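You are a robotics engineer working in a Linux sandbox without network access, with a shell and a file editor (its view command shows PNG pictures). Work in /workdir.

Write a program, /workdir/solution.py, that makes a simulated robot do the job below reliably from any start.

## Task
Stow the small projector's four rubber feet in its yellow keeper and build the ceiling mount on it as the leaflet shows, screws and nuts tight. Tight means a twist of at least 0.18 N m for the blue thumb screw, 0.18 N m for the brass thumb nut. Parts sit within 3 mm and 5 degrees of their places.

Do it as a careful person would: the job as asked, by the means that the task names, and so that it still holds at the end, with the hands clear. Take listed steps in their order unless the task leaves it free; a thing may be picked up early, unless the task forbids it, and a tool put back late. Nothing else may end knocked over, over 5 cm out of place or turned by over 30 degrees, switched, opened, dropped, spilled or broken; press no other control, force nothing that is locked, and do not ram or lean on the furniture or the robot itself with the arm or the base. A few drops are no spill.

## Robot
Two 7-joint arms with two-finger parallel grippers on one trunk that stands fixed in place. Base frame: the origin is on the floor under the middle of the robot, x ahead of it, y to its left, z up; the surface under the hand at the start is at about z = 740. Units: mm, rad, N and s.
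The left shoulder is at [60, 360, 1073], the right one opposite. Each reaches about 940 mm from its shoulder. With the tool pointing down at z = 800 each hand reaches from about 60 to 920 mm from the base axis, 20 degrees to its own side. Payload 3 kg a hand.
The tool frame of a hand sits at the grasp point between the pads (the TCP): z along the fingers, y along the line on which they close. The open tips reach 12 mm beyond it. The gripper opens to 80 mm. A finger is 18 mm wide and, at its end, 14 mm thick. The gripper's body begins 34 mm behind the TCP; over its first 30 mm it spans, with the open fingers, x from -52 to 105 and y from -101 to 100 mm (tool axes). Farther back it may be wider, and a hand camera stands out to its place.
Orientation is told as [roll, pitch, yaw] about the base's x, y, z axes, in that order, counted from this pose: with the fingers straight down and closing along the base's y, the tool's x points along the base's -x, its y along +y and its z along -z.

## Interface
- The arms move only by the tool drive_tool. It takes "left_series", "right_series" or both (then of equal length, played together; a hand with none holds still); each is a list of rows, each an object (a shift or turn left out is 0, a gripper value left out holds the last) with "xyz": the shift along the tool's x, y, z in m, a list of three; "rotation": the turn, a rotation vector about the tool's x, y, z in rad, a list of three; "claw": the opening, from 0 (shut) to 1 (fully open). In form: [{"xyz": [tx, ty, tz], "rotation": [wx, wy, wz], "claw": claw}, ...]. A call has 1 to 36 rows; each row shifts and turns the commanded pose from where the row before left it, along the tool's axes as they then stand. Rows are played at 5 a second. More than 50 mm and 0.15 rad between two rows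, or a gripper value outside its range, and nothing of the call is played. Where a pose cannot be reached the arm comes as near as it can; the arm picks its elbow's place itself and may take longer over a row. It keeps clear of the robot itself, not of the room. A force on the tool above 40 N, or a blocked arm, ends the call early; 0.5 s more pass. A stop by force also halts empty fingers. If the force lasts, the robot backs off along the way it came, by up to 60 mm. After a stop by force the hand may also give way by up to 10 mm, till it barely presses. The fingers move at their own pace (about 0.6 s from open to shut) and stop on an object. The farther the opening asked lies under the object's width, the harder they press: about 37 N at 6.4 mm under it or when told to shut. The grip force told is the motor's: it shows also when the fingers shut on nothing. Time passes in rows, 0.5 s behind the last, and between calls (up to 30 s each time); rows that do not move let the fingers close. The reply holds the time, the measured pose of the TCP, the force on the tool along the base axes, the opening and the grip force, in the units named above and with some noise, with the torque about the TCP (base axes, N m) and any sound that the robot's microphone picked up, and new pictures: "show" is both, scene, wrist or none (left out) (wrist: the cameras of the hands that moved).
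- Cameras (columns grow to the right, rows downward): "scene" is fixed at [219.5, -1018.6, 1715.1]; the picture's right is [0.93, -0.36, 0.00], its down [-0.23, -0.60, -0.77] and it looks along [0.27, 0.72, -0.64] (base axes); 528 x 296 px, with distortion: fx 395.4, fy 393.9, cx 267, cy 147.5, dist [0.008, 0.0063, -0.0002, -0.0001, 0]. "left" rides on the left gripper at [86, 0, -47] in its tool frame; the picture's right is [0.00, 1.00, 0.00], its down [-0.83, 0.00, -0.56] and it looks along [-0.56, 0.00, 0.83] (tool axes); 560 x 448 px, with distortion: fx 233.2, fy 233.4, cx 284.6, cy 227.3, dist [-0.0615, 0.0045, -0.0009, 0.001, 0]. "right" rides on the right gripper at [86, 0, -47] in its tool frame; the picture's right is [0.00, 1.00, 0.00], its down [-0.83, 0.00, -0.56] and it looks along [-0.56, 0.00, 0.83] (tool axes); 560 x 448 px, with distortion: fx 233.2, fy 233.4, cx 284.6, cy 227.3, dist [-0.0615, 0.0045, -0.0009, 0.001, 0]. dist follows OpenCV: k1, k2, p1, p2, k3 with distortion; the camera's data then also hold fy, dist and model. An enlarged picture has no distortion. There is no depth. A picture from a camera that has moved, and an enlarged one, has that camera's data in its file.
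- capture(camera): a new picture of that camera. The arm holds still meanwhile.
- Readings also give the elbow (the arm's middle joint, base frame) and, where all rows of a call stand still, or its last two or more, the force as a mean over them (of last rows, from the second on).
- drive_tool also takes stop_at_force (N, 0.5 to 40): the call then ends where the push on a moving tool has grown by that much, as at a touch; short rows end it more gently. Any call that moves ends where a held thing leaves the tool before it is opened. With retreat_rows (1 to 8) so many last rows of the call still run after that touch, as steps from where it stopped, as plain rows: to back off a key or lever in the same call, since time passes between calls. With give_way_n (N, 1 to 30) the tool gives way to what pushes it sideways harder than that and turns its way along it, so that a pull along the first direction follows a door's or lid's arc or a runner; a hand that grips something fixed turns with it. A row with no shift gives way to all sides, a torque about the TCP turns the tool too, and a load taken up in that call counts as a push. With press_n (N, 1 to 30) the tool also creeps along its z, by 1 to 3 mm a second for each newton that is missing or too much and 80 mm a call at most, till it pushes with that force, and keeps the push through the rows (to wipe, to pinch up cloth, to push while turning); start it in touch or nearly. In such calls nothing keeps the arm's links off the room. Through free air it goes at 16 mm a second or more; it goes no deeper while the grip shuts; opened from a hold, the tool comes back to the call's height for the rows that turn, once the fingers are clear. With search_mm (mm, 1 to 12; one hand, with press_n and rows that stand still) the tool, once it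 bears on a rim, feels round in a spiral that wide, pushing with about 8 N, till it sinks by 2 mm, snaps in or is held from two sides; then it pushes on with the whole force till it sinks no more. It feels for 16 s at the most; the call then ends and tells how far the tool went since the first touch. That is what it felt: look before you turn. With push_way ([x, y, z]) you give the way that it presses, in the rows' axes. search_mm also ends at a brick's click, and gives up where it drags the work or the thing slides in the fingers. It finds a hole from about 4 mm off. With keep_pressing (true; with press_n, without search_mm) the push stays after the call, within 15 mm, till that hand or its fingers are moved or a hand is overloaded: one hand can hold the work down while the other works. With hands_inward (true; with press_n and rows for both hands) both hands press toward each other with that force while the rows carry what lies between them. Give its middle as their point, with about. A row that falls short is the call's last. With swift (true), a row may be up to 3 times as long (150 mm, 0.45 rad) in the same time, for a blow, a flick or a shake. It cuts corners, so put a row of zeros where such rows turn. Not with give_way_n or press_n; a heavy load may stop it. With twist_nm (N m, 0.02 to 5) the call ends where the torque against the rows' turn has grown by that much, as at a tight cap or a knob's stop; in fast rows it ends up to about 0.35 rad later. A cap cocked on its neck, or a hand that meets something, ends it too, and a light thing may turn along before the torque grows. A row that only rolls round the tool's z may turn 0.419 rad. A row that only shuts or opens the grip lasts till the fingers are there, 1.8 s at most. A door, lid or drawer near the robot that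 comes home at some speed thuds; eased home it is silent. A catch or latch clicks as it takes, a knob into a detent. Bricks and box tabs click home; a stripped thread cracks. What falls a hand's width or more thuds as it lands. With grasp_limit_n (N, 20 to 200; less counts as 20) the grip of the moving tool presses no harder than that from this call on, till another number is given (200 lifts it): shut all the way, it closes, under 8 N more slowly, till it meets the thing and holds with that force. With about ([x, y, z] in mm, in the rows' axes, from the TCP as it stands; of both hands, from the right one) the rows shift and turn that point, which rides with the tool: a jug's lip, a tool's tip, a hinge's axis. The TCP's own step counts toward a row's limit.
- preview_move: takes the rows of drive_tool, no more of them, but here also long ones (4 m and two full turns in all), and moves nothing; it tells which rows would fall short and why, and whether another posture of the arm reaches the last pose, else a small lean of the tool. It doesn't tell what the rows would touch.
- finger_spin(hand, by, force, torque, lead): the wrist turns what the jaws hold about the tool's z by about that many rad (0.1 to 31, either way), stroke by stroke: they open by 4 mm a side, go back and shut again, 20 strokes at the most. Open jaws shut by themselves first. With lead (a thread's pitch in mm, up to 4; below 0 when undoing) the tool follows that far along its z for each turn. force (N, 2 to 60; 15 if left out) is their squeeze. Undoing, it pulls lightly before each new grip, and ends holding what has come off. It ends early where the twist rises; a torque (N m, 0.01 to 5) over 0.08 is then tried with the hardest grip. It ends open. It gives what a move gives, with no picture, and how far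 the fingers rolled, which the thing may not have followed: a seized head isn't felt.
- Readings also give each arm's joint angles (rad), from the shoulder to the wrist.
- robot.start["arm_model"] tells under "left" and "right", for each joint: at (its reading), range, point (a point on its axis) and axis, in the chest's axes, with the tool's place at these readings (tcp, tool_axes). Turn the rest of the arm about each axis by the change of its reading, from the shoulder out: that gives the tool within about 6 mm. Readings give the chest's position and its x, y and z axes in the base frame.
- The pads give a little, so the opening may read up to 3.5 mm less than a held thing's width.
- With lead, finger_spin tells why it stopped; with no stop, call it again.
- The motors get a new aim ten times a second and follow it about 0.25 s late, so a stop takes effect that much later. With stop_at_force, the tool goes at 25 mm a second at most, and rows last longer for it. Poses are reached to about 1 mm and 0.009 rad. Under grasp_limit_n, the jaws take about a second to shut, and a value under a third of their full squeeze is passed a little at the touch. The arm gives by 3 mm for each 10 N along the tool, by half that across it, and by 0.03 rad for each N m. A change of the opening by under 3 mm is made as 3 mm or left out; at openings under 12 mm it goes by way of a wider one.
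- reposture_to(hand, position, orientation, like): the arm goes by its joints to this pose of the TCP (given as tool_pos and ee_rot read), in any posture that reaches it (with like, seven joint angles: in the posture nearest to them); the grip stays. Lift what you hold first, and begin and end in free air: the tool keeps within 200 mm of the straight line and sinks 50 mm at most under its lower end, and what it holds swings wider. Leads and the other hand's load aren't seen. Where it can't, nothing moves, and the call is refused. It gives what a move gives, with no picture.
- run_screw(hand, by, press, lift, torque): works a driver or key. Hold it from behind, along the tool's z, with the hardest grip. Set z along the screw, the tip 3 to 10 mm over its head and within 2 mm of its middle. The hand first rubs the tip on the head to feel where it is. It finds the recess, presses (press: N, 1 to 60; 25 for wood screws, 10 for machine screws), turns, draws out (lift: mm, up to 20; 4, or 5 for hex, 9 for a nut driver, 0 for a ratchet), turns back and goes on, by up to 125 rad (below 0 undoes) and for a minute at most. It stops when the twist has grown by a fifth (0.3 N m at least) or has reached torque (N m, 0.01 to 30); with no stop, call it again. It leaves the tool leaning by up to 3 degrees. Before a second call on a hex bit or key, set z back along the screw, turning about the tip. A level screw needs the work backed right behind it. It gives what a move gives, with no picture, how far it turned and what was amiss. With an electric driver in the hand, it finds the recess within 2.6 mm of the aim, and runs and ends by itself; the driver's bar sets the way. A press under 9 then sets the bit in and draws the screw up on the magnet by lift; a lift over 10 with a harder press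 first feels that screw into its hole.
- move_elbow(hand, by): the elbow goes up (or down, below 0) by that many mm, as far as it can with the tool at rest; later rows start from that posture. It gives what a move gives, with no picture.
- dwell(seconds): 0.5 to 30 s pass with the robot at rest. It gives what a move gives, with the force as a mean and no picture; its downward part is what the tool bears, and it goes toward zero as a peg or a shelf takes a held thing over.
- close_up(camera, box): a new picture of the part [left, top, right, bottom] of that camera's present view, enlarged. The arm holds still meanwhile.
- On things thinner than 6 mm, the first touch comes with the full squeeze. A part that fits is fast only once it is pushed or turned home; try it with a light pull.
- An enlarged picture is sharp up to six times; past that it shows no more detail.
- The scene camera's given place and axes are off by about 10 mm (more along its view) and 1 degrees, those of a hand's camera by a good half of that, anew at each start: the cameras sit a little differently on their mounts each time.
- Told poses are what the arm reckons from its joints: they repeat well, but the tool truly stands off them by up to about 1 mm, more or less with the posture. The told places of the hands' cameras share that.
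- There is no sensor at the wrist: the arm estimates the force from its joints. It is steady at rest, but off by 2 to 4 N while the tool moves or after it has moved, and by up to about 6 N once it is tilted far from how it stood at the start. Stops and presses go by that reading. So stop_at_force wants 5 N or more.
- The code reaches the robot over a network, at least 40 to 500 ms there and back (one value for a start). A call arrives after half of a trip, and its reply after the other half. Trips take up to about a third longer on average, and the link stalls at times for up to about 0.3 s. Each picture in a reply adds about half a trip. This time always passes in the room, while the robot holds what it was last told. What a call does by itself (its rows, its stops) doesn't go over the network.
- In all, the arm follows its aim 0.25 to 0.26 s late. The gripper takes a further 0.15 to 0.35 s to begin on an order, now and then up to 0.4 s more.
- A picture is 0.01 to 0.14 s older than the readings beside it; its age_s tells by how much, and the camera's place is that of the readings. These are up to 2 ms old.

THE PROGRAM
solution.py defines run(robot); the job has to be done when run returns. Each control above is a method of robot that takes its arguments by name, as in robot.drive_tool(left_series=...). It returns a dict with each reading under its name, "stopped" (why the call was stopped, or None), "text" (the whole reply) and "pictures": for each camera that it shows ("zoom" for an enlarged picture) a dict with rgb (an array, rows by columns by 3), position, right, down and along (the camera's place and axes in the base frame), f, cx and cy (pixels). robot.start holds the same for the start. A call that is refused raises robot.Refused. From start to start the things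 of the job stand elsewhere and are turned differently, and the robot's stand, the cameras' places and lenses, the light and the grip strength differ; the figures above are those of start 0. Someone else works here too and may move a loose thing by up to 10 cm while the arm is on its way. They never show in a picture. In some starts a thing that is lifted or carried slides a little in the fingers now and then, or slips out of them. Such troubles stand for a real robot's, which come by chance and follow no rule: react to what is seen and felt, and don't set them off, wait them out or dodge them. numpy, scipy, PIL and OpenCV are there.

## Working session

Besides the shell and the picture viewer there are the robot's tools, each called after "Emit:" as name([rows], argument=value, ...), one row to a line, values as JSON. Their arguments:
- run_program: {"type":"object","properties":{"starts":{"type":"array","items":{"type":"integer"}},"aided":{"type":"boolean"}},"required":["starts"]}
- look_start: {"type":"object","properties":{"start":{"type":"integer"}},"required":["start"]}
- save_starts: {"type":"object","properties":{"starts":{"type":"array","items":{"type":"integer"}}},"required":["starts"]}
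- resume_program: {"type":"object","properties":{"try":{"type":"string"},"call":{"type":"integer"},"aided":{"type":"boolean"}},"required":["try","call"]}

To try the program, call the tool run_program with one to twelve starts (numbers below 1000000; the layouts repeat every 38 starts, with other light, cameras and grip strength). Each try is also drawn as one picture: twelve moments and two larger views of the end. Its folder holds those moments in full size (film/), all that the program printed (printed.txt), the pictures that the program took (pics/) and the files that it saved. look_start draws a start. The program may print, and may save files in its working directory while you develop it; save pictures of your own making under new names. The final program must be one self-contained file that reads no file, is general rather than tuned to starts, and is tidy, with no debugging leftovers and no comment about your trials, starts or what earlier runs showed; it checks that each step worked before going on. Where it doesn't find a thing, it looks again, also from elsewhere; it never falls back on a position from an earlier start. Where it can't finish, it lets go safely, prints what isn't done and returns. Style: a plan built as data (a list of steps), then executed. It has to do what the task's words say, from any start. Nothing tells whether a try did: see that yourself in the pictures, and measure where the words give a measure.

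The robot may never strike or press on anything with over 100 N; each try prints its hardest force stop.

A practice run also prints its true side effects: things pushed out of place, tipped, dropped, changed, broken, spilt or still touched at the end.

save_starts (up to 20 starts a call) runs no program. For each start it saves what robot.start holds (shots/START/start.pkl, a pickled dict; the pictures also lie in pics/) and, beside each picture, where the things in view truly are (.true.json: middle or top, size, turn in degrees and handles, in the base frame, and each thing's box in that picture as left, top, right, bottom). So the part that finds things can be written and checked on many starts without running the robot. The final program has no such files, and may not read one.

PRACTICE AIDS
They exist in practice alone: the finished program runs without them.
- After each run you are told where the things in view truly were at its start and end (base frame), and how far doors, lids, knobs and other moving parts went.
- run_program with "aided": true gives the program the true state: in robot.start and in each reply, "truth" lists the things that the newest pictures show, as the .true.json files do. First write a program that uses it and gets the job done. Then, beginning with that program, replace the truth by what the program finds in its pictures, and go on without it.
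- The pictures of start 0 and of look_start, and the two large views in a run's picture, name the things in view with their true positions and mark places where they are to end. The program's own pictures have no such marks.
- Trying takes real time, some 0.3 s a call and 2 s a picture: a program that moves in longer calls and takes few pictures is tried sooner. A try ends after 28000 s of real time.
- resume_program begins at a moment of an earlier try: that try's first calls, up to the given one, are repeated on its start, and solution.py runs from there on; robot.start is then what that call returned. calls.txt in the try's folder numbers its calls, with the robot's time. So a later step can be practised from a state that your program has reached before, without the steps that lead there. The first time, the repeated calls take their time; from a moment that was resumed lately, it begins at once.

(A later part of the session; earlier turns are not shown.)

```bash
cd /workdir; cat src/h_planner.py src/i_plan.py
```

```text
# ----------------------------------------------------------------------------------------------- planner

HOVER, LIFT = 70.0, 30.0
EASY_REACH = 765.0  # how far from its shoulder, seen from above, a hand still works well upright
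OUTPOSTS = [(x, y, 0) for x, y in SOCKETS] + [(0, -165, 0)]  # where on the projector it has to: the sockets, and before the pin
TRAIL = 92.0  # the radius at which the projector's friction on the table acts
Transfer = namedtuple('Transfer', 'thing hand grip source site final')
Pull = namedtuple('Pull', 'hand grip poses')


def cheapest_route(costs, to_site):
    """The total cost and the legs (from, to, choice) of the best route, given the cost of each choice at each node.

    Node 0 is the start. The route ends at node 1 if that is a site, else at any other node.
    """
    to_go = np.full(len(costs), np.inf)
    to_go[1:2 if to_site else None] = 0.0
    for _ in range(3 * to_site):
        to_go[2:] = (costs[2:] + (costs + to_go[:, None]).min(0)).min(1) + 3.0
    total, node, legs = (costs[0] + costs + to_go[:, None]).min(), 0, []
    while np.isfinite(total) and to_go[node] > 0:
        legs.append((node, *np.unravel_index((costs[node] + costs + to_go[:, None]).argmin(), costs.shape)))
        node = legs[-1][1]
    return total, legs


class Planner:
    """Finds grips, stops on the way and paths that are within reach and clear of the scene."""

    def __init__(self, scene, hands):
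        self.scene, self.hands = scene, hands
        self.shunned = []  # tool poses with which something went wrong

    @contextmanager
    def trying(self, tool):
        try:
            yield
        except Setback:
            self.shunned.append(tool)
            raise

    # grips and routes

    def chances(self, grips, poses, solids, roll=0.6):
        """The cost (hands x poses x grips) of having the jaws round a thing at each of some poses."""
        tools = (poses[:, None] @ np.array([grip.tool for grip in grips])).reshape(-1, 4, 4)
        lean, rolled = np.arccos(np.clip(-tools[:, 2, 2], -1, 1)), np.abs(tools[:, 2, 1])
        cost = np.tile([grip.cost for grip in grips], len(poses)) + 0.6 * lean ** 2 + 4 * rolled ** 2
        for tool in self.shunned:
            cost += 1.5 * np.exp(-(((tools - tool)[:, :3] / [0.9, 0.9, 0.9, 40]) ** 2).sum((1, 2)))
        opened, shut = (np.array([finger_balls(grip.width + play) for grip in grips]) for play in (JAW_PLAY, 0))
        live = np.flatnonzero((lean < 1.62) & (rolled < roll))
        for spheres, least, easy in ((PALM[::9], 4, 4), (PALM, 4, 16), (opened, 0.7, 3), (shut, 0.7, 2)):
            room = solids.room(carried(tools[live], spheres if spheres.ndim == 2 else spheres[live % len(spheres)]), easy)
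            cost[live] += 1.5 * ((easy - room) / easy) ** 2
            live = live[room >= least]
        costs = np.full((2, len(tools)), np.inf)
        for k, hand in enumerate(self.hands if len(live) else []):
            joints, strain = hand.arm.postures(tools[live])
            reached = np.isfinite(strain)
            room = solids.room(hand.arm.balls(joints[reached]), 10)
            costs[k, live[reached]] = np.where(room >= 10, cost[live[reached]] + strain[reached], np.inf)
        return costs.reshape(2, len(poses), -1)

    def stops(self, kind, solids, on_projector):
        """Poses where a thing can be set down, to be gripped anew or to be out of the way."""
        scene = self.scene
        free = scene.free[scene.free[:, 2] > 0.8 * kind.radius]
        spots = np.c_[free[:, :2], np.full(len(free), scene.table + 15)]
        room = Solids(solids.poses[1:], solids.sizes[1:]).distance(spots)
        merit = np.minimum(room, 110 + kind.radius) - 0.08 * np.hypot(spots[:, 0] - 520, spots[:, 1])
        places = []
        while len(places) < 7 and merit.max(initial=-np.inf) > -np.inf:
            best = spots[merit.argmax()]
            merit[np.linalg.norm(spots - best, axis=1) < 90] = -np.inf
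            places += [(shift(best[0], best[1], scene.table), kind.rests)]
        if on_projector and kind in (NUT, SPACER, FOOT, POST, DISC):
            tops = [(0, 0, PLATEAU)] + [(x, y, DECK) for x, y in ((-45, 86), (0, 86), (45, 86), (-110, 0), (110, 0)) if kind.round]
            places += [(scene.projector.pose @ shift(*top), kind.rests[:1]) for top in tops]
        found = []
        for place, rests in places:
            for rest in rests:
                count = 1 if kind.round and rest[2, 2] > 0.99 else 6 if kind is DISC else 12
                found += [place @ turn(Z, k * np.pi / 6) @ rest for k in range(count)]
        found = np.reshape(found, (-1, 4, 4))
        return found[solids.room(carried(shift(z=7) @ found, kind.balls), 6) >= 6]

    def choose(self, things, seat, keep_off=Solids()):
        """The best way to begin bringing one of the things to a seat (or just elsewhere, without one)."""
        site, found = seat and self.scene.site(seat), []
        for staged in (False, True) if seat else (True,):
            for thing in things:
                if not staged or min([cost for cost, _ in found], default=np.inf) > 6:
                    found += self.route(thing, site, staged, keep_off)
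        if not found:
            raise Blocked(f'no way is found to move the {things[0].kind.name}')
        return min(found, key=lambda way: way[0])[1]

    def route(self, thing, site, staged, keep_off):
        """The cost and the first leg of the best route from a thing's pose, by way of stops if staged, to the site."""
        kind, solids = thing.kind, self.scene.solids(thing)
        holder = next((hand for hand in self.hands if hand.load is thing), None)
        grips = kind.grips + ([holder.grip._replace(tool=inverse(holder.hold))] if holder else [])
        poses = [pose @ kind.turns for pose in [thing.pose] + ([site.pose] if site else [])]
        costs = [self.chances(grips, each, solids) for each in poses]
        if holder:
            costs[0][:] = np.inf
            costs[0][self.hands.index(holder), 0, -1] = 0
        if not all(np.isfinite(each).any() for each in costs):
            return []
        stops = self.stops(kind, solids + keep_off, bool(site)) if staged else []
        if len(stops):
            stops = stops[:, None] @ kind.turns[::2 if kind.round else 1]
            poses += list(stops)
            costs += np.split(self.chances(grips, stops.reshape(-1, 4, 4), solids, 0.4), len(stops), 1)
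        covered = solids.room(carried(frame(np.outer([0.3, 0.6, 1], LIFT * Z)) @ thing.pose, kind.balls), 0).min() < -1
        best = np.array([each.min(1).ravel() for each in costs])
        for _ in range(120):
            total, legs = cheapest_route(best, bool(site))
            transfers = []
            for first, last, choice in legs:
                k, g = divmod(choice, len(grips))
                turns = [costs[node][k, :, g].argmin() for node in (first, last)]
                source, target, final = poses[first][turns[0]], poses[last][turns[1]], bool(site) and last == 1
                end = site._replace(pose=target) if final else Site(target, -Z, 2.0, [])
                transfers.append(Transfer(thing, self.hands[k], grips[g], source, end, final))
                flaw = self.flaw(transfers[-1], held=bool(holder) and first == 0)
                if flaw is not None:
                    node = (first, last)[flaw]
                    costs[node][k, turns[flaw], g] = np.inf
                    best[node, choice] = costs[node][k, :, g].min()
                    break
            else:
                return [(total + 6 * covered, transfers[0])] if legs else []
        return []

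    def flaw(self, transfer, held):
        """Which end of a transfer (0 or 1) the hand cannot come up to, if any."""
        end = 0
        with suppress(Blocked):
            if not held:
                self.hover(transfer.hand, transfer.source @ transfer.grip.tool, transfer.thing, transfer.grip.width)
            end = 1
            self.hover(transfer.hand, transfer.site.pose @ transfer.grip.tool, transfer.thing, transfer.grip.width)
            self.outlook(transfer, inverse(transfer.grip.tool), quick=True)
            return None
        return end

    def from_above(self, thing):
        """The hand, the grip and the thing's pose for working on a seated thing along its axis."""
        grips, solids = [grip for grip in thing.kind.grips if grip.square], self.scene.solids(thing)
        poses = frame(thing.pose[:3, 3]) @ SPINS
        costs = self.chances(grips, frame(self.scene.site(thing.seat).pose[:3, 3]) @ SPINS, solids)
        if thing.seat.pitch:  # the hand has to be able to roll both ways
            costs = np.max([np.roll(costs, k, 1) for k in range(-3, 4)], 0)
        costs += np.array([np.linalg.norm(hand.pose[:3, 3] - thing.middle) / 600 for hand in self.hands])[:, None, None]
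        if not np.isfinite(costs.min()):
            raise Blocked(f'the {thing.kind.name} cannot be reached from above')
        k, variant, g = np.unravel_index(costs.argmin(), costs.shape)
        return self.hands[k], grips[g], poses[variant]

    # making room

    def make_room(self, things, need, deep=True):
        """A transfer or a pull that leads towards need(thing) no longer being blocked for one of the things."""
        scene = self.scene

        def possible(thing, without, pose=None):
            with scene.supposing([other for other in without if other is not thing], pose), suppress(Blocked):
                return bool(need(thing))
            return False

        for thing in things:
            near = [other for other in scene.loose() if other is not thing
                    and (thing.gap_to(other) < 170 or other in scene.riders())]
            if near and possible(thing, near):
                for other in sorted(near, key=thing.gap_to, reverse=True):
                    if len(near) > 1 and possible(thing, [each for each in near if each is not other]):
                        near.remove(other)
                with suppress(Blocked):
                    return self.set_aside(near, Solids(), deep)
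        if not deep:
            raise Blocked(f'the {things[0].kind.name} is hemmed in')
        return self.drag(lambda pose: any(possible(thing, scene.loose(), pose) for thing in things))

    def set_aside(self, things, keep_off, deep=True):
        try:
            return self.choose(things, None, keep_off)
        except Blocked:
            if not deep:
                raise
        return self.make_room(things, lambda thing: self.choose([thing], None, keep_off), deep=False)

    def stretch(self, pose):
        """How far the hands have to reach for the work on the projector if it has this pose."""
        shoulders = np.array([hand.arm.shoulder for hand in self.hands])
        return np.linalg.norm((apply(pose, OUTPOSTS)[:, None] - shoulders)[..., :2], axis=-1).min(1).max()

    def pulls(self):
        """Straight pulls on a socket: each with its cost, the socket, the projector's poses and the loose things in its way."""
        scene, start = self.scene, self.scene.projector.pose
        others = [thing for thing in scene.things if thing is not scene.projector and thing not in scene.riders()]
        for k, socket in enumerate(np.c_[SOCKETS, np.zeros(4)]):
            for angle in rad(np.arange(-100, 101, 20)):
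                step, poses = 10 * rotation(Z, angle) @ unit(start[:3, :3] @ socket), [start]
                for _ in range(18):
                    lever, pivot = poses[-1][:3, :3] @ socket, apply(poses[-1], socket)
                    spin = np.cross(lever, step)[2] / (TRAIL ** 2 + lever @ lever)
                    poses.append(frame(pivot + step) @ turn(Z, spin) @ frame(-pivot) @ poses[-1])
                flanks = carried(np.array(poses), FLANKS)
                gaps = np.array([thing.solids.room(flanks, 10) for thing in others])
                hit = np.maximum.accumulate(gaps < gaps[:, :1] - 1.5, axis=1)
                for n in range(2, len(poses), 2):
                    swept = [thing for thing, flag in zip(others, hit[:, n]) if flag]
                    if not all(thing.kind.grips for thing in swept) or not scene.over_table(flanks[n], 10).all():
                        break
                    strain = max(self.stretch(poses[n]) - EASY_REACH, 0) / 12
                    yield n / 10 + len(swept) + 3 * apart(start, poses[n])[1] + strain, k, poses[:n + 1], swept

    def drag(self, good):
        """The next move towards having the projector at a pose that is good: a pull, or clearing its way."""
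        scene, stuck = self.scene, []
        for _, socket, poses, swept in sorted(self.pulls(), key=lambda pull: pull[0]):
            if any(set(things) <= set(swept) for things in stuck) or not good(poses[-1]):
                continue
            costs = 0
            for pose in poses[0], poses[-1]:
                with scene.supposing(swept, pose):
                    costs = costs + self.chances(SOCKET_GRIPS[socket], pose[None], scene.solids())[:, 0]
            for k, g in zip(*np.unravel_index(np.argsort(costs, axis=None)[:8], costs.shape)):
                hand, grip = self.hands[k], SOCKET_GRIPS[socket][g]
                if not np.isfinite(costs[k, g]) or self.follow(
                        hand, hand.arm.posture(poses[0] @ grip.tool), [pose @ grip.tool for pose in poses]) is None:
                    continue
                if not swept:
                    return Pull(hand, grip, poses)
                with suppress(Blocked):
                    return self.set_aside(swept, sum((PROJECTOR.shape.solids.moved(pose) for pose in poses[::-4]), Solids()))
                stuck.append(swept)
                break
        raise Blocked('no way is found to make room')

    # paths

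    def room(self, hand, joints, solids, gap, load=None, most=30.0):
        """The narrowest gap to the scene for each posture of an arm, with a load (kind and hold) if it has one."""
        tools = hand.arm.tool(joints)
        spheres = [carried(tools, np.vstack([PALM, finger_balls(gap)])), hand.arm.balls(joints)]
        if load:
            spheres.append(carried(tools @ load[1], load[0].balls))
        return solids.room(np.hstack(spheres), most)

    def require_room(self, hand, tool, thing):
        """Make sure that the hand, as it is, can go on to a tool pose and touches nothing there but the thing."""
        joints = self.follow(hand, hand.joints, [tool])
        if joints is None or self.room(hand, joints, self.scene.solids(thing), hand.gap)[0] < -0.8:
            raise Blocked(f'there is no room for the hand at the {thing.kind.name}')

    def lift(self, thing):
        """The straight move that gets a thing clear of what it lies on or sticks in."""
        ways = LIFT * np.array([Z, 2 * Z] + [2 * thing.pose[:3, 2]] * (thing.kind is PIN and thing in self.scene.riders()))
        return ways[self.scene.solids(thing).room(carried(frame(ways) @ thing.pose, thing.kind.balls), 5).argmax()]

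    def follow(self, hand, joints, poses):
        """Postures near the given one for some poses, or None where one is out of reach."""
        found, cost = hand.arm.postures(np.array(poses), joints, 2.0)
        return found if np.isfinite(cost).all() and np.abs(found - joints).max() < 1.3 else None

    def paths(self, hand, goal):
        """Lists of postures, the simplest first, that lead the hand to the goal posture with room to spare."""
        solids = self.scene.solids(hand.load) + self.scene.unknown
        load = hand.load and (hand.load.kind, hand.hold)
        start = hand.joints
        ends = self.room(hand, np.array([start, goal]), solids, hand.gap, load)

        def raised(joints, height):
            pose = hand.arm.tool(joints)
            rise = self.scene.table + height - pose[2, 3]
            if rise < 25:
                return []
            inward = unit((hand.arm.shoulder - pose[:3, 3]) * [1, 1, 0])
            found, cost = hand.arm.postures(frame(rise * Z + inward * [[0], [0.3 * rise], [rise]]) @ pose, joints, 1.0)
            return list(found[np.isfinite(cost)][:1])

        def ways():
            yield []
            for height in (170, 250, 340):
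                up, down = raised(start, height), raised(goal, height)
                yield from (down, up, up + down)
            middle = np.r_[hand.home[:6], (start[6] + goal[6]) / 2]
            for between_them in (raised((start + goal) / 2, 400), [middle], [np.r_[middle[:6], start[6]], middle]):
                yield up + between_them + down

        narrow = []
        for way in ways():
            way = self.subdivided(hand, [start] + way + [goal])
            joints = np.vstack([np.linspace(a, b, 2 + int(np.abs(b - a).max() / 0.04)) for a, b in zip(way, way[1:])])
            places = hand.arm.tool(joints)[:, :3, 3]
            wanted = np.minimum(25, np.minimum(ends[0] - 1 + 0.25 * np.linalg.norm(places - places[0], axis=1),
                                               ends[1] - 1 + 0.25 * np.linalg.norm(places - places[-1], axis=1)))
            room = self.room(hand, joints, solids, hand.gap, load)
            if (room >= wanted).all():
                yield way[1:]
            elif (room >= np.minimum(wanted, 5)).all():
                narrow.append(way[1:])
        yield from narrow

    def subdivided(self, hand, way):
        """The same path with more postures where the tool would stray far from a straight line."""
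        if len(way) > 2:
            return self.subdivided(hand, way[:2]) + self.subdivided(hand, way[1:])[1:]
        places = hand.arm.tool(np.linspace(*way, 9))[:, :3, 3]
        stray = np.linalg.norm(places - np.linspace(places[0], places[-1], 9), axis=1).max()
        if stray < 150 and places[:, 2].min() > places[[0, -1], 2].min() - 35 and np.abs(way[1] - way[0]).max() < 2.6:
            return way
        return self.subdivided(hand, [way[0], (way[0] + way[1]) / 2, way[1]])

    def hover(self, hand, tool, thing=None, width=0.0):
        """The posture from which the hand goes straight on to a tool pose; with a thing, that line has to be clear."""
        way = self.follow(hand, hand.arm.posture(tool), [tool @ shift(z=-back) for back in np.linspace(HOVER, 10, 5)])
        if way is None or thing and self.room(hand, way, self.scene.solids(thing), width + JAW_PLAY).min() < 0.5:
            raise Blocked('no clear way down')
        return way[0]

    def outlook(self, transfer, hold, quick=False):
        """A posture near the transfer's site from which the camera sees its marks and the hand goes straight on."""
        thing, hand, site, gap = transfer.thing, transfer.hand, transfer.site, transfer.grip.width
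        solids = self.scene.solids(thing)
        first = frame(-(site.depth + 8) * site.way) @ site.pose @ inverse(hold)
        offsets = [(up, back, side) for up in (15, 40, 70) for back in (0, 50, 100) for side in (0, 50, 100)]
        poses = np.array([shift(z=up) @ first @ shift(x=-side, z=-back) for up, back, side in offsets])
        found, cost = hand.arm.postures(poses, hand.arm.posture(site.pose @ inverse(hold)), 1.0)
        cost = cost + np.linalg.norm(poses[:, :3, 3] - first[:3, 3], axis=1) / 40
        for mark in [] if quick else site.marks:
            ring = np.c_[circle(*mark[:2], 8)[::9], np.full(8, mark[2])]
            for k in np.flatnonzero(np.isfinite(cost)):
                camera = poses[k] @ hand.mount
                hiding = hand_solids(gap).moved(poses[k]) + thing.kind.shape.solids.moved(poses[k] @ hold)
                local = apply(inverse(camera), ring)
                seen = (hiding + solids.near(camera[:3, 3], 250)).hits(camera[:3, 3], ring) > 0.9
                cost[k] += 15 * (1 - (seen & (np.abs(local[:, :2]) < local[:, 2:] * [0.95, 0.75]).all(1)).mean())
        for k in np.argsort(cost)[:np.isfinite(cost).sum()]:
            way = self.follow(hand, found[k], [between(poses[k], first, share) for share in (0, 0.25, 0.5, 0.75, 1)])
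            if way is not None and (self.room(hand, way, solids, gap, (thing.kind, hold)) > [8, 4, 3, 2, 0]).all():
                return found[k]
        raise Blocked('no clear way in')

    def viewpoints(self, hand, point, distances, count, avoid):
        """Postures, as unlike as can be, from which the hand's camera faces a point."""
        options = [(yaw, pitch, back) for yaw in range(-180, 180, 30) for pitch in (10, 35, 55) for back in distances]
        facing = frame(axes=DOWN @ hand.mount[:3, :3])
        level = np.arccos(hand.mount[2, 2])
        cameras = np.array([frame(point) @ turn(Z, rad(yaw)) @ turn(Y, level - rad(pitch)) @ facing @ shift(z=-back)
                            for yaw, pitch, back in options])
        joints, cost = hand.arm.postures(cameras @ inverse(hand.mount))
        solids = self.scene.solids(hand.load)
        usable = (cost < 2.5) & (self.room(hand, joints, solids + self.scene.unknown + avoid, 80) > 12)
        hidden = [solids.hits(camera[:3, 3], point[None] + 10 * Z)[0] < 0.9 for camera in cameras]
        traits = np.c_[cameras[:, :3, :3].reshape(-1, 9), np.array(options)[:, 2] / 110]
        merit, cost, chosen = np.where(usable, 9 - cost, -np.inf), np.where(usable, 0.2 * cost + hidden, 0), []
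        while len(chosen) < min(count, usable.sum()):
            chosen.append((merit - cost).argmax())
            merit = np.minimum(merit, np.linalg.norm(traits - traits[chosen[-1]], axis=1))
            merit[chosen[-1]] = -np.inf
        return [joints[k] for k in sorted(chosen, key=lambda k: joints[k, 6])]


# -------------------------------------------------------------------------------------------------- plan

@dataclass(eq=False)
class Seat:
    """The place of one part, in the projector's frame."""
    name: str
    kind: Kind
    pose: np.ndarray
    marks: list  # what the part goes into or onto: each a seat (None for the projector itself) and a point
    depth: float  # how far it goes in
    way: tuple = (0, 0, -1)
    tight: float = 0.0  # the last stretch of the depth, which takes pressing or, with a pitch, turning
    pitch: float = 0.0
    slack: float = 2.0  # how much earlier it may come to a stop


Step = namedtuple('Step', 'action seat', defaults=[None])


def build_plan():
    feet = [Seat(f'rubber foot {k + 1} in the keeper', FOOT, shift(x, y, RING_FLOOR), [(None, (x, y, 88))], 5.8,
                 tight=3.0, slack=1.5) for k, (x, y) in enumerate(RINGS)]
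    spacers = [Seat(f'spacer {k + 1} in its socket', SPACER, shift(x, y, SOCKET_FLOOR), [(None, (x, y, 94))], 5.0, slack=2.5)
               for k, (x, y) in enumerate(SOCKETS)]
    bores = [(spacer, (x, y, 107.5)) for spacer, (x, y) in zip(spacers, SOCKETS)]
    arms = [Seat(f'arm {k + 1} on its spacers', ARM, half @ shift(STUD_X, 0, ARM_TOP), bores[2 * k:2 * k + 2], 2.5, slack=1.5)
            for k, half in enumerate(HALVES)]
    screws = [Seat(f'thumb screw {k + 1} in its socket', SCREW, shift(x, y, ARM_TOP), [bores[k]], 21.5, tight=3.2, pitch=0.8)
              for k, (x, y) in enumerate(SOCKETS)]
    studs = [(arm, (x, 0, 120)) for arm, x in zip(arms, (STUD_X, -STUD_X))]
    disc = Seat('the disc on the studs', DISC, shift(z=DISC_TOP), studs, 15.5, slack=2.5)
    nuts = [Seat(f'thumb nut {k + 1} on its stud', NUT, shift(*stud[1][:2], DISC_TOP), [stud], 12.5, tight=6.0, pitch=1.0,
                 slack=3.5) for k, stud in enumerate(studs)]
    cheeks = [(disc, (0, y, DISC_TOP + PIN_HEIGHT)) for y in (-CHEEK, CHEEK)]
    post = Seat('the drop post in the clevis', POST, shift(z=DISC_TOP), cheeks, 45.5, slack=2.5)
    pin = Seat('the locking pin through the post', PIN, frame(cheeks[0][1], rotation(X, np.pi / 2)), cheeks, 46.0, (0, 1, 0))
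    return ([Step('find_things'), Step('draw_near')]
            + [Step(action, foot) for foot in feet for action in ('place', 'press')]
            + [Step('place', seat) for seat in spacers + arms + screws]
            + [Step('tighten', screw) for screw in screws]
            + [Step('place', seat) for seat in [disc] + nuts]
            + [Step('tighten', nut) for nut in nuts]
            + [Step('place', post), Step('place', pin), Step('inspect')])
```

```bash
cd /workdir; cat src/j_scout.py
```

```text
# ------------------------------------------------------------------------------------------------- scout

TABLE = 740.0
TALL, LOW = 272.0, 110.0  # the heights of the leaflet and of all else on the table
STATIONS = [(470, 280, 0), (745, 200, 0), (745, 130, 180), (640, 330, -90), (610, 110, 70)]  # x, y outward, degrees

# How far a thing may be from where it is thought to be: along and about x, y and z.
LYING = (3, 3, 0.7, 0.03, 0.03, 0.05)
LEVEL = (1.5, 1.5, 0.5, 0.0005, 0.0005, 0.004)
SHOVED = (5, 5, 0.5, 0.0005, 0.0005, 0.05)
GOING_IN = (0.7, 0.7, 2.0, 0.03, 0.03, 0.03)
SEATED = (0.7, 0.7, 0.2, 0.0005, 0.0005, 0.004)
HELD = (0.8, 0.3, 1.2, 0.015, 0.025, 0.015)


class Scout:
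    """Moves the hands about, finds the things on the table and keeps track of them."""

    def __init__(self, robot):
        readings = dict(robot.start)
        self.hands = [Hand(robot, side, readings) for side in ('left', 'right')]
        self.scene = Scene(TABLE)
        self.planner = Planner(self.scene, self.hands)
        self.random = np.random.default_rng(0)

    # getting about

    def travel(self, hand, joints):
        """Park the other hand and go to a posture."""
        for other in self.hands:
            if other is not hand and np.abs(other.joints - other.home).max() > 0.5:
                self.follow_path(other, other.home)
        self.follow_path(hand, joints)

    def follow_path(self, hand, joints, tries=4):
        for way in self.planner.paths(hand, joints):
            start = hand.joints
            try:
                for posture in way:
                    hand.reposture(posture)
                return
            except Blocked:
                if np.abs(hand.joints - start).max() > 0.02:
                    if tries:
                        return self.follow_path(hand, joints, tries - 1)
                    break
        raise Blocked(f'the {hand.side} arm finds no clear path')

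    def visit(self, hand, postures):
        """Yields at each of the postures that there is a clear path to."""
        for joints in postures:
            try:
                self.travel(hand, joints)
            except Blocked:
                continue
            yield

    def tour(self, stray):
        """Views of the whole table, hand by hand, from stations that stray by some mm and degrees from the usual."""
        views = {}
        for hand, outward in zip(self.hands, (1, -1)):
            stations = (STATIONS + stray * self.random.uniform(-1, 1, (len(STATIONS), 3))) * [1, outward, outward]
            tools = frame(np.c_[stations[:, :2], np.full(len(stations), TABLE + 310)], rotation(Z, rad(stations[:, 2])) @ DOWN)
            postures, costs = hand.arm.postures(tools)
            postures = sorted(postures[np.isfinite(costs)], key=lambda joints: joints[6])
            views[hand] = [view for _ in self.visit(hand, postures) for view in hand.panorama()]
        return views

    def circle_round(self, point, radius, distances, count, hand=None):
        """Views of a ball from sides that are as unlike as can be, by the nearest empty hand if none is given."""
        hand = hand or min(self.hands, key=lambda each: np.linalg.norm(point - each.arm.shoulder) + 400 * bool(each.load))
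        postures = self.planner.viewpoints(hand, point, distances, count, self.scene.layer(LOW))
        views = []
        for _ in self.visit(hand, postures):
            hand.call('dwell', seconds=0.5)
            views.append(hand.look(point, radius))
        return [view for view in views if view]

    # finding

    def survey(self, stray):
        """Find the projector, calibrate both cameras on its keeper, then find all else."""
        scene = self.scene
        scene.things, scene.unknown = [], scene.layer(TALL)
        tour = self.tour(stray)
        views = sum(tour.values(), [])
        self.calibrate_on(find_projector(views, scene, self.random), tour)
        map_table(views, scene)
        scene.things += [Thing(FOOT, scene.projector.pose @ shift(x, y, SOCKET_FLOOR)) for x, y in SOCKETS]
        hints = {kind: self.collect(kind, views, REGION) for kind in STOCK}
        if not scene.missing(LEAFLET):
            scene.unknown = Solids()
        for kind in STOCK:
            self.search(kind, hints[kind], tours=1 if kind.grips else 0)
        scene.unknown = Solids()

    def calibrate_on(self, pose, tour):
        """Correct the cameras' mounts and the tour's views, given the projector's rough pose."""
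        scene = self.scene
        behind = min(PROJECTOR.shape.solids.moved(pose).bounds()[1][:, 0].max(), 800)
        scene.unknown = scene.layer(LOW) + scene.layer(TALL, behind)
        poses = []
        for hand in self.hands[::-1]:
            views = self.circle_round(apply(pose, KEEPER.middle), 85, (190, 320), 7, hand)
            correction, found, agreed = calibrate(KEEPER.shape, pose, views) if len(views) > 3 else (None, None, 0)
            if agreed < 4:
                raise Setback(f'the {hand.side} camera could not be calibrated')
            hand.mount = hand.mount @ correction
            for view in tour[hand]:
                view.pose = view.pose @ correction
            poses.append(found)
        if apart(*poses)[0] > 5:
            raise Setback('the hands do not agree on where the projector is')
        pose = between(*poses, 0.5)
        scene.table = pose[2, 3]
        scene.things = [Thing(PROJECTOR, scene.level(pose))]

    def collect(self, kind, views, region):
        """Add the missing things of a kind that the views show; gives the places where one may be but isn't sure."""
        scene, hints = self.scene, []
        if scene.missing(kind) and views:
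            for merit, thing in find(kind, scene.missing(kind), views, scene, region, self.random):
                if merit > kind.proof and scene.missing(kind):
                    scene.things.append(thing)
                else:
                    hints.append(thing.middle)
        return hints

    def look_about(self, kind, point, radius):
        """Take stock of what lies round a point; gives the places where a missing thing of a kind may be."""
        scene, radius = self.scene, radius + kind.radius
        views = self.circle_round(point, radius, (np.clip(2.2 * radius, 220, 340),), 4)
        near = [thing for thing in scene.things if thing.solids.distance(point[None])[0] < radius and not thing.seat
                and thing.kind not in (PROJECTOR, LEAFLET) and all(thing is not hand.load for hand in self.hands)]
        gone = [thing for thing in near if self.refit(thing, views, 5.0, LYING if thing.kind.grips else SHOVED) is False]
        scene.things = [thing for thing in scene.things if thing not in gone]
        for other in {thing.kind: None for thing in gone if thing.kind is not kind}:
            self.collect(other, views, point[:2] + [[-radius - other.radius], [radius + other.radius]])
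        return self.collect(kind, views, point[:2] + [[-radius], [radius]])

    def search(self, kind, hints=(), tours=2):
        """Look closely at the hinted places, then all over the table, until nothing of a kind is missing."""
        for left in range(tours, -1, -1):
            for point in hints[:3]:
                if self.scene.missing(kind):
                    self.look_about(kind, point, 40)
            if not self.scene.missing(kind) or not left:
                return
            hints = self.collect(kind, sum(self.tour(40).values(), []), REGION)

    def refind(self, thing):
        """Look for a thing that is no longer where it was thought to be; the projector may have taken it along."""
        scene = self.scene
        if thing is scene.projector or thing in scene.riders():
            if self.locate_projector() > 3 or thing is scene.projector:
                return
        if thing in scene.things:
            scene.things.remove(thing)
        floor = scene.table + (DECK if thing.gap_to(scene.projector) < 70 and thing.middle[2] > scene.table + DECK else 15)
        self.search(thing.kind, self.look_about(thing.kind, np.r_[thing.middle[:2], floor], 115))

    def locate_projector(self):
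        """Find the projector anew, keeping off all places where it may be; tells how far it has gone."""
        scene, projector = self.scene, self.scene.projector
        before = projector.pose
        top = max(thing.solids.bounds()[1][:, 2].max() for thing in [projector] + scene.riders())
        scene.unknown = cylinder(270, 0, top - scene.table, before)
        try:
            for again in (False, True, True):
                views = sum(self.tour(40).values(), []) if again else self.circle_round(projector.middle + 35 * Z, 210, (340,), 4)
                poses = []
                with suppress(Setback):
                    poses = find_projector(views, scene, self.random) @ frame(np.outer([0, -25, 25], X))
                if self.refit(projector, views, 14.0, SHOVED, poses):
                    return np.linalg.norm(apply(projector.pose, OUTPOSTS) - apply(before, OUTPOSTS), axis=1).max()
        finally:
            scene.unknown = Solids()
        raise Lost(projector, 'is not to be found')

    # measuring

    def refit(self, thing, views, search, spread, others=(), axes=np.eye(3)):
        """Measure a thing anew, near its pose or some other ones: True if it is there, False if not, None if unclear."""
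        scene, views = self.scene, [view for view in views if view]
        shape, blockers = thing.kind.shape, scene.solids(thing)
        if thing is scene.projector:
            scene.place(thing, scene.level(thing.pose))
            shape, blockers = scene.assembly(), scene.solids(thing, *(part for part in scene.things if part.seat))

        def sought(pose):
            for radius, reach in [(search, 5.0), (4.0, 2.5), (0.0, 1.0)] if search > 10 else [(search, 1.0)]:
                result = fit(shape, pose, views, spread, blockers, radius, reach, axes=axes)
                pose = result.pose
            return result

        found = fit(shape, thing.pose, views, spread, blockers, 0.0, 1.2, axes=axes)
        for poses, margin in (([thing.pose], 1.0), (others, 1.3)):
            if found.support < 0.75 and len(poses):
                best = max(map(sought, poses), key=evidence)
                found = best if evidence(best) > max(margin * evidence(found), evidence(found)) else found
        if found.count >= 15 and found.support >= thing.kind.proof - 0.12:
            scene.place(thing, found.pose)
            return True
        return False if found.count >= 40 and found.support < 0.3 else None

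    def sight(self, hand, thing, search):
        if not self.refit(thing, [hand.look(thing.middle, thing.kind.radius + search)], search, LYING):
            raise Lost(thing)

    def measure_projector(self, hand, points):
        """Measure the projector as it is built so far, round some points on it; gives the close views of these."""
        views = [hand.look(point, 26) for point in points]
        if not self.refit(self.scene.projector, views + [hand.look(np.mean(points, 0), 90)], 4.0, LEVEL):
            raise Lost(self.scene.projector)
        return views

    def measure_site(self, hand, seat):
        """Measure where a seat is, by the projector and by what shows of the things that bear its marks."""
        for view, (by, _) in zip(self.measure_projector(hand, self.scene.site(seat).marks), seat.marks):
            if by and self.scene.anchor(by):
                self.refit(self.scene.anchor(by), [view], 2.0, SEATED)
        return self.scene.site(seat)

    def measure_hold(self, hand):
        """Make sure that the load is still in the jaws, and measure how it lies there."""
        thing = hand.load
        if hand.empty:
            raise Lost(thing, 'has left the jaws')
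        pivot = hand.pose @ shift(z=PAD_MIDDLE)
        swung = pivot @ turn(Y, rad([-8, 8, -18, 18, -30, 30])) @ inverse(pivot) @ thing.pose
        if self.refit(thing, [hand.look(thing.middle, thing.kind.radius + 6)], 4.0, HELD, swung, hand.pose[:3, :3]):
            hand.hold = inverse(hand.pose) @ thing.pose

    def measure_seated(self, hand, thing, seat):
        """Look at a thing that has been put in a seat, and note whether it sits there."""
        site = self.measure_site(hand, seat)
        goal = min(site.pose @ thing.kind.turns, key=lambda pose: apart(pose, thing.pose)[1])
        thing.pose = goal @ shift(z=0 if thing.fast else seat.tight)
        views = [hand.look(thing.middle, thing.kind.radius + 8)]
        leaning = thing.pose @ SPINS[::4] @ turn(X, rad(13)) @ inverse(SPINS[::4]) if seat.tight else ()
        if not self.refit(thing, views, 5.0, GOING_IN, leaning, goal[:3, :3]):
            raise Lost(thing)
        thing.fast = thing.fast and self.scene.sits(thing, seat)
        if not self.scene.sits(thing, seat):
            thing.seat = None
            raise Lost(thing, 'does not sit in its place')
        thing.seat = seat
        if thing.fast or not seat.tight:
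            thing.pose = goal
            self.refit(thing, views, 2.0, SEATED, axes=goal[:3, :3])
```

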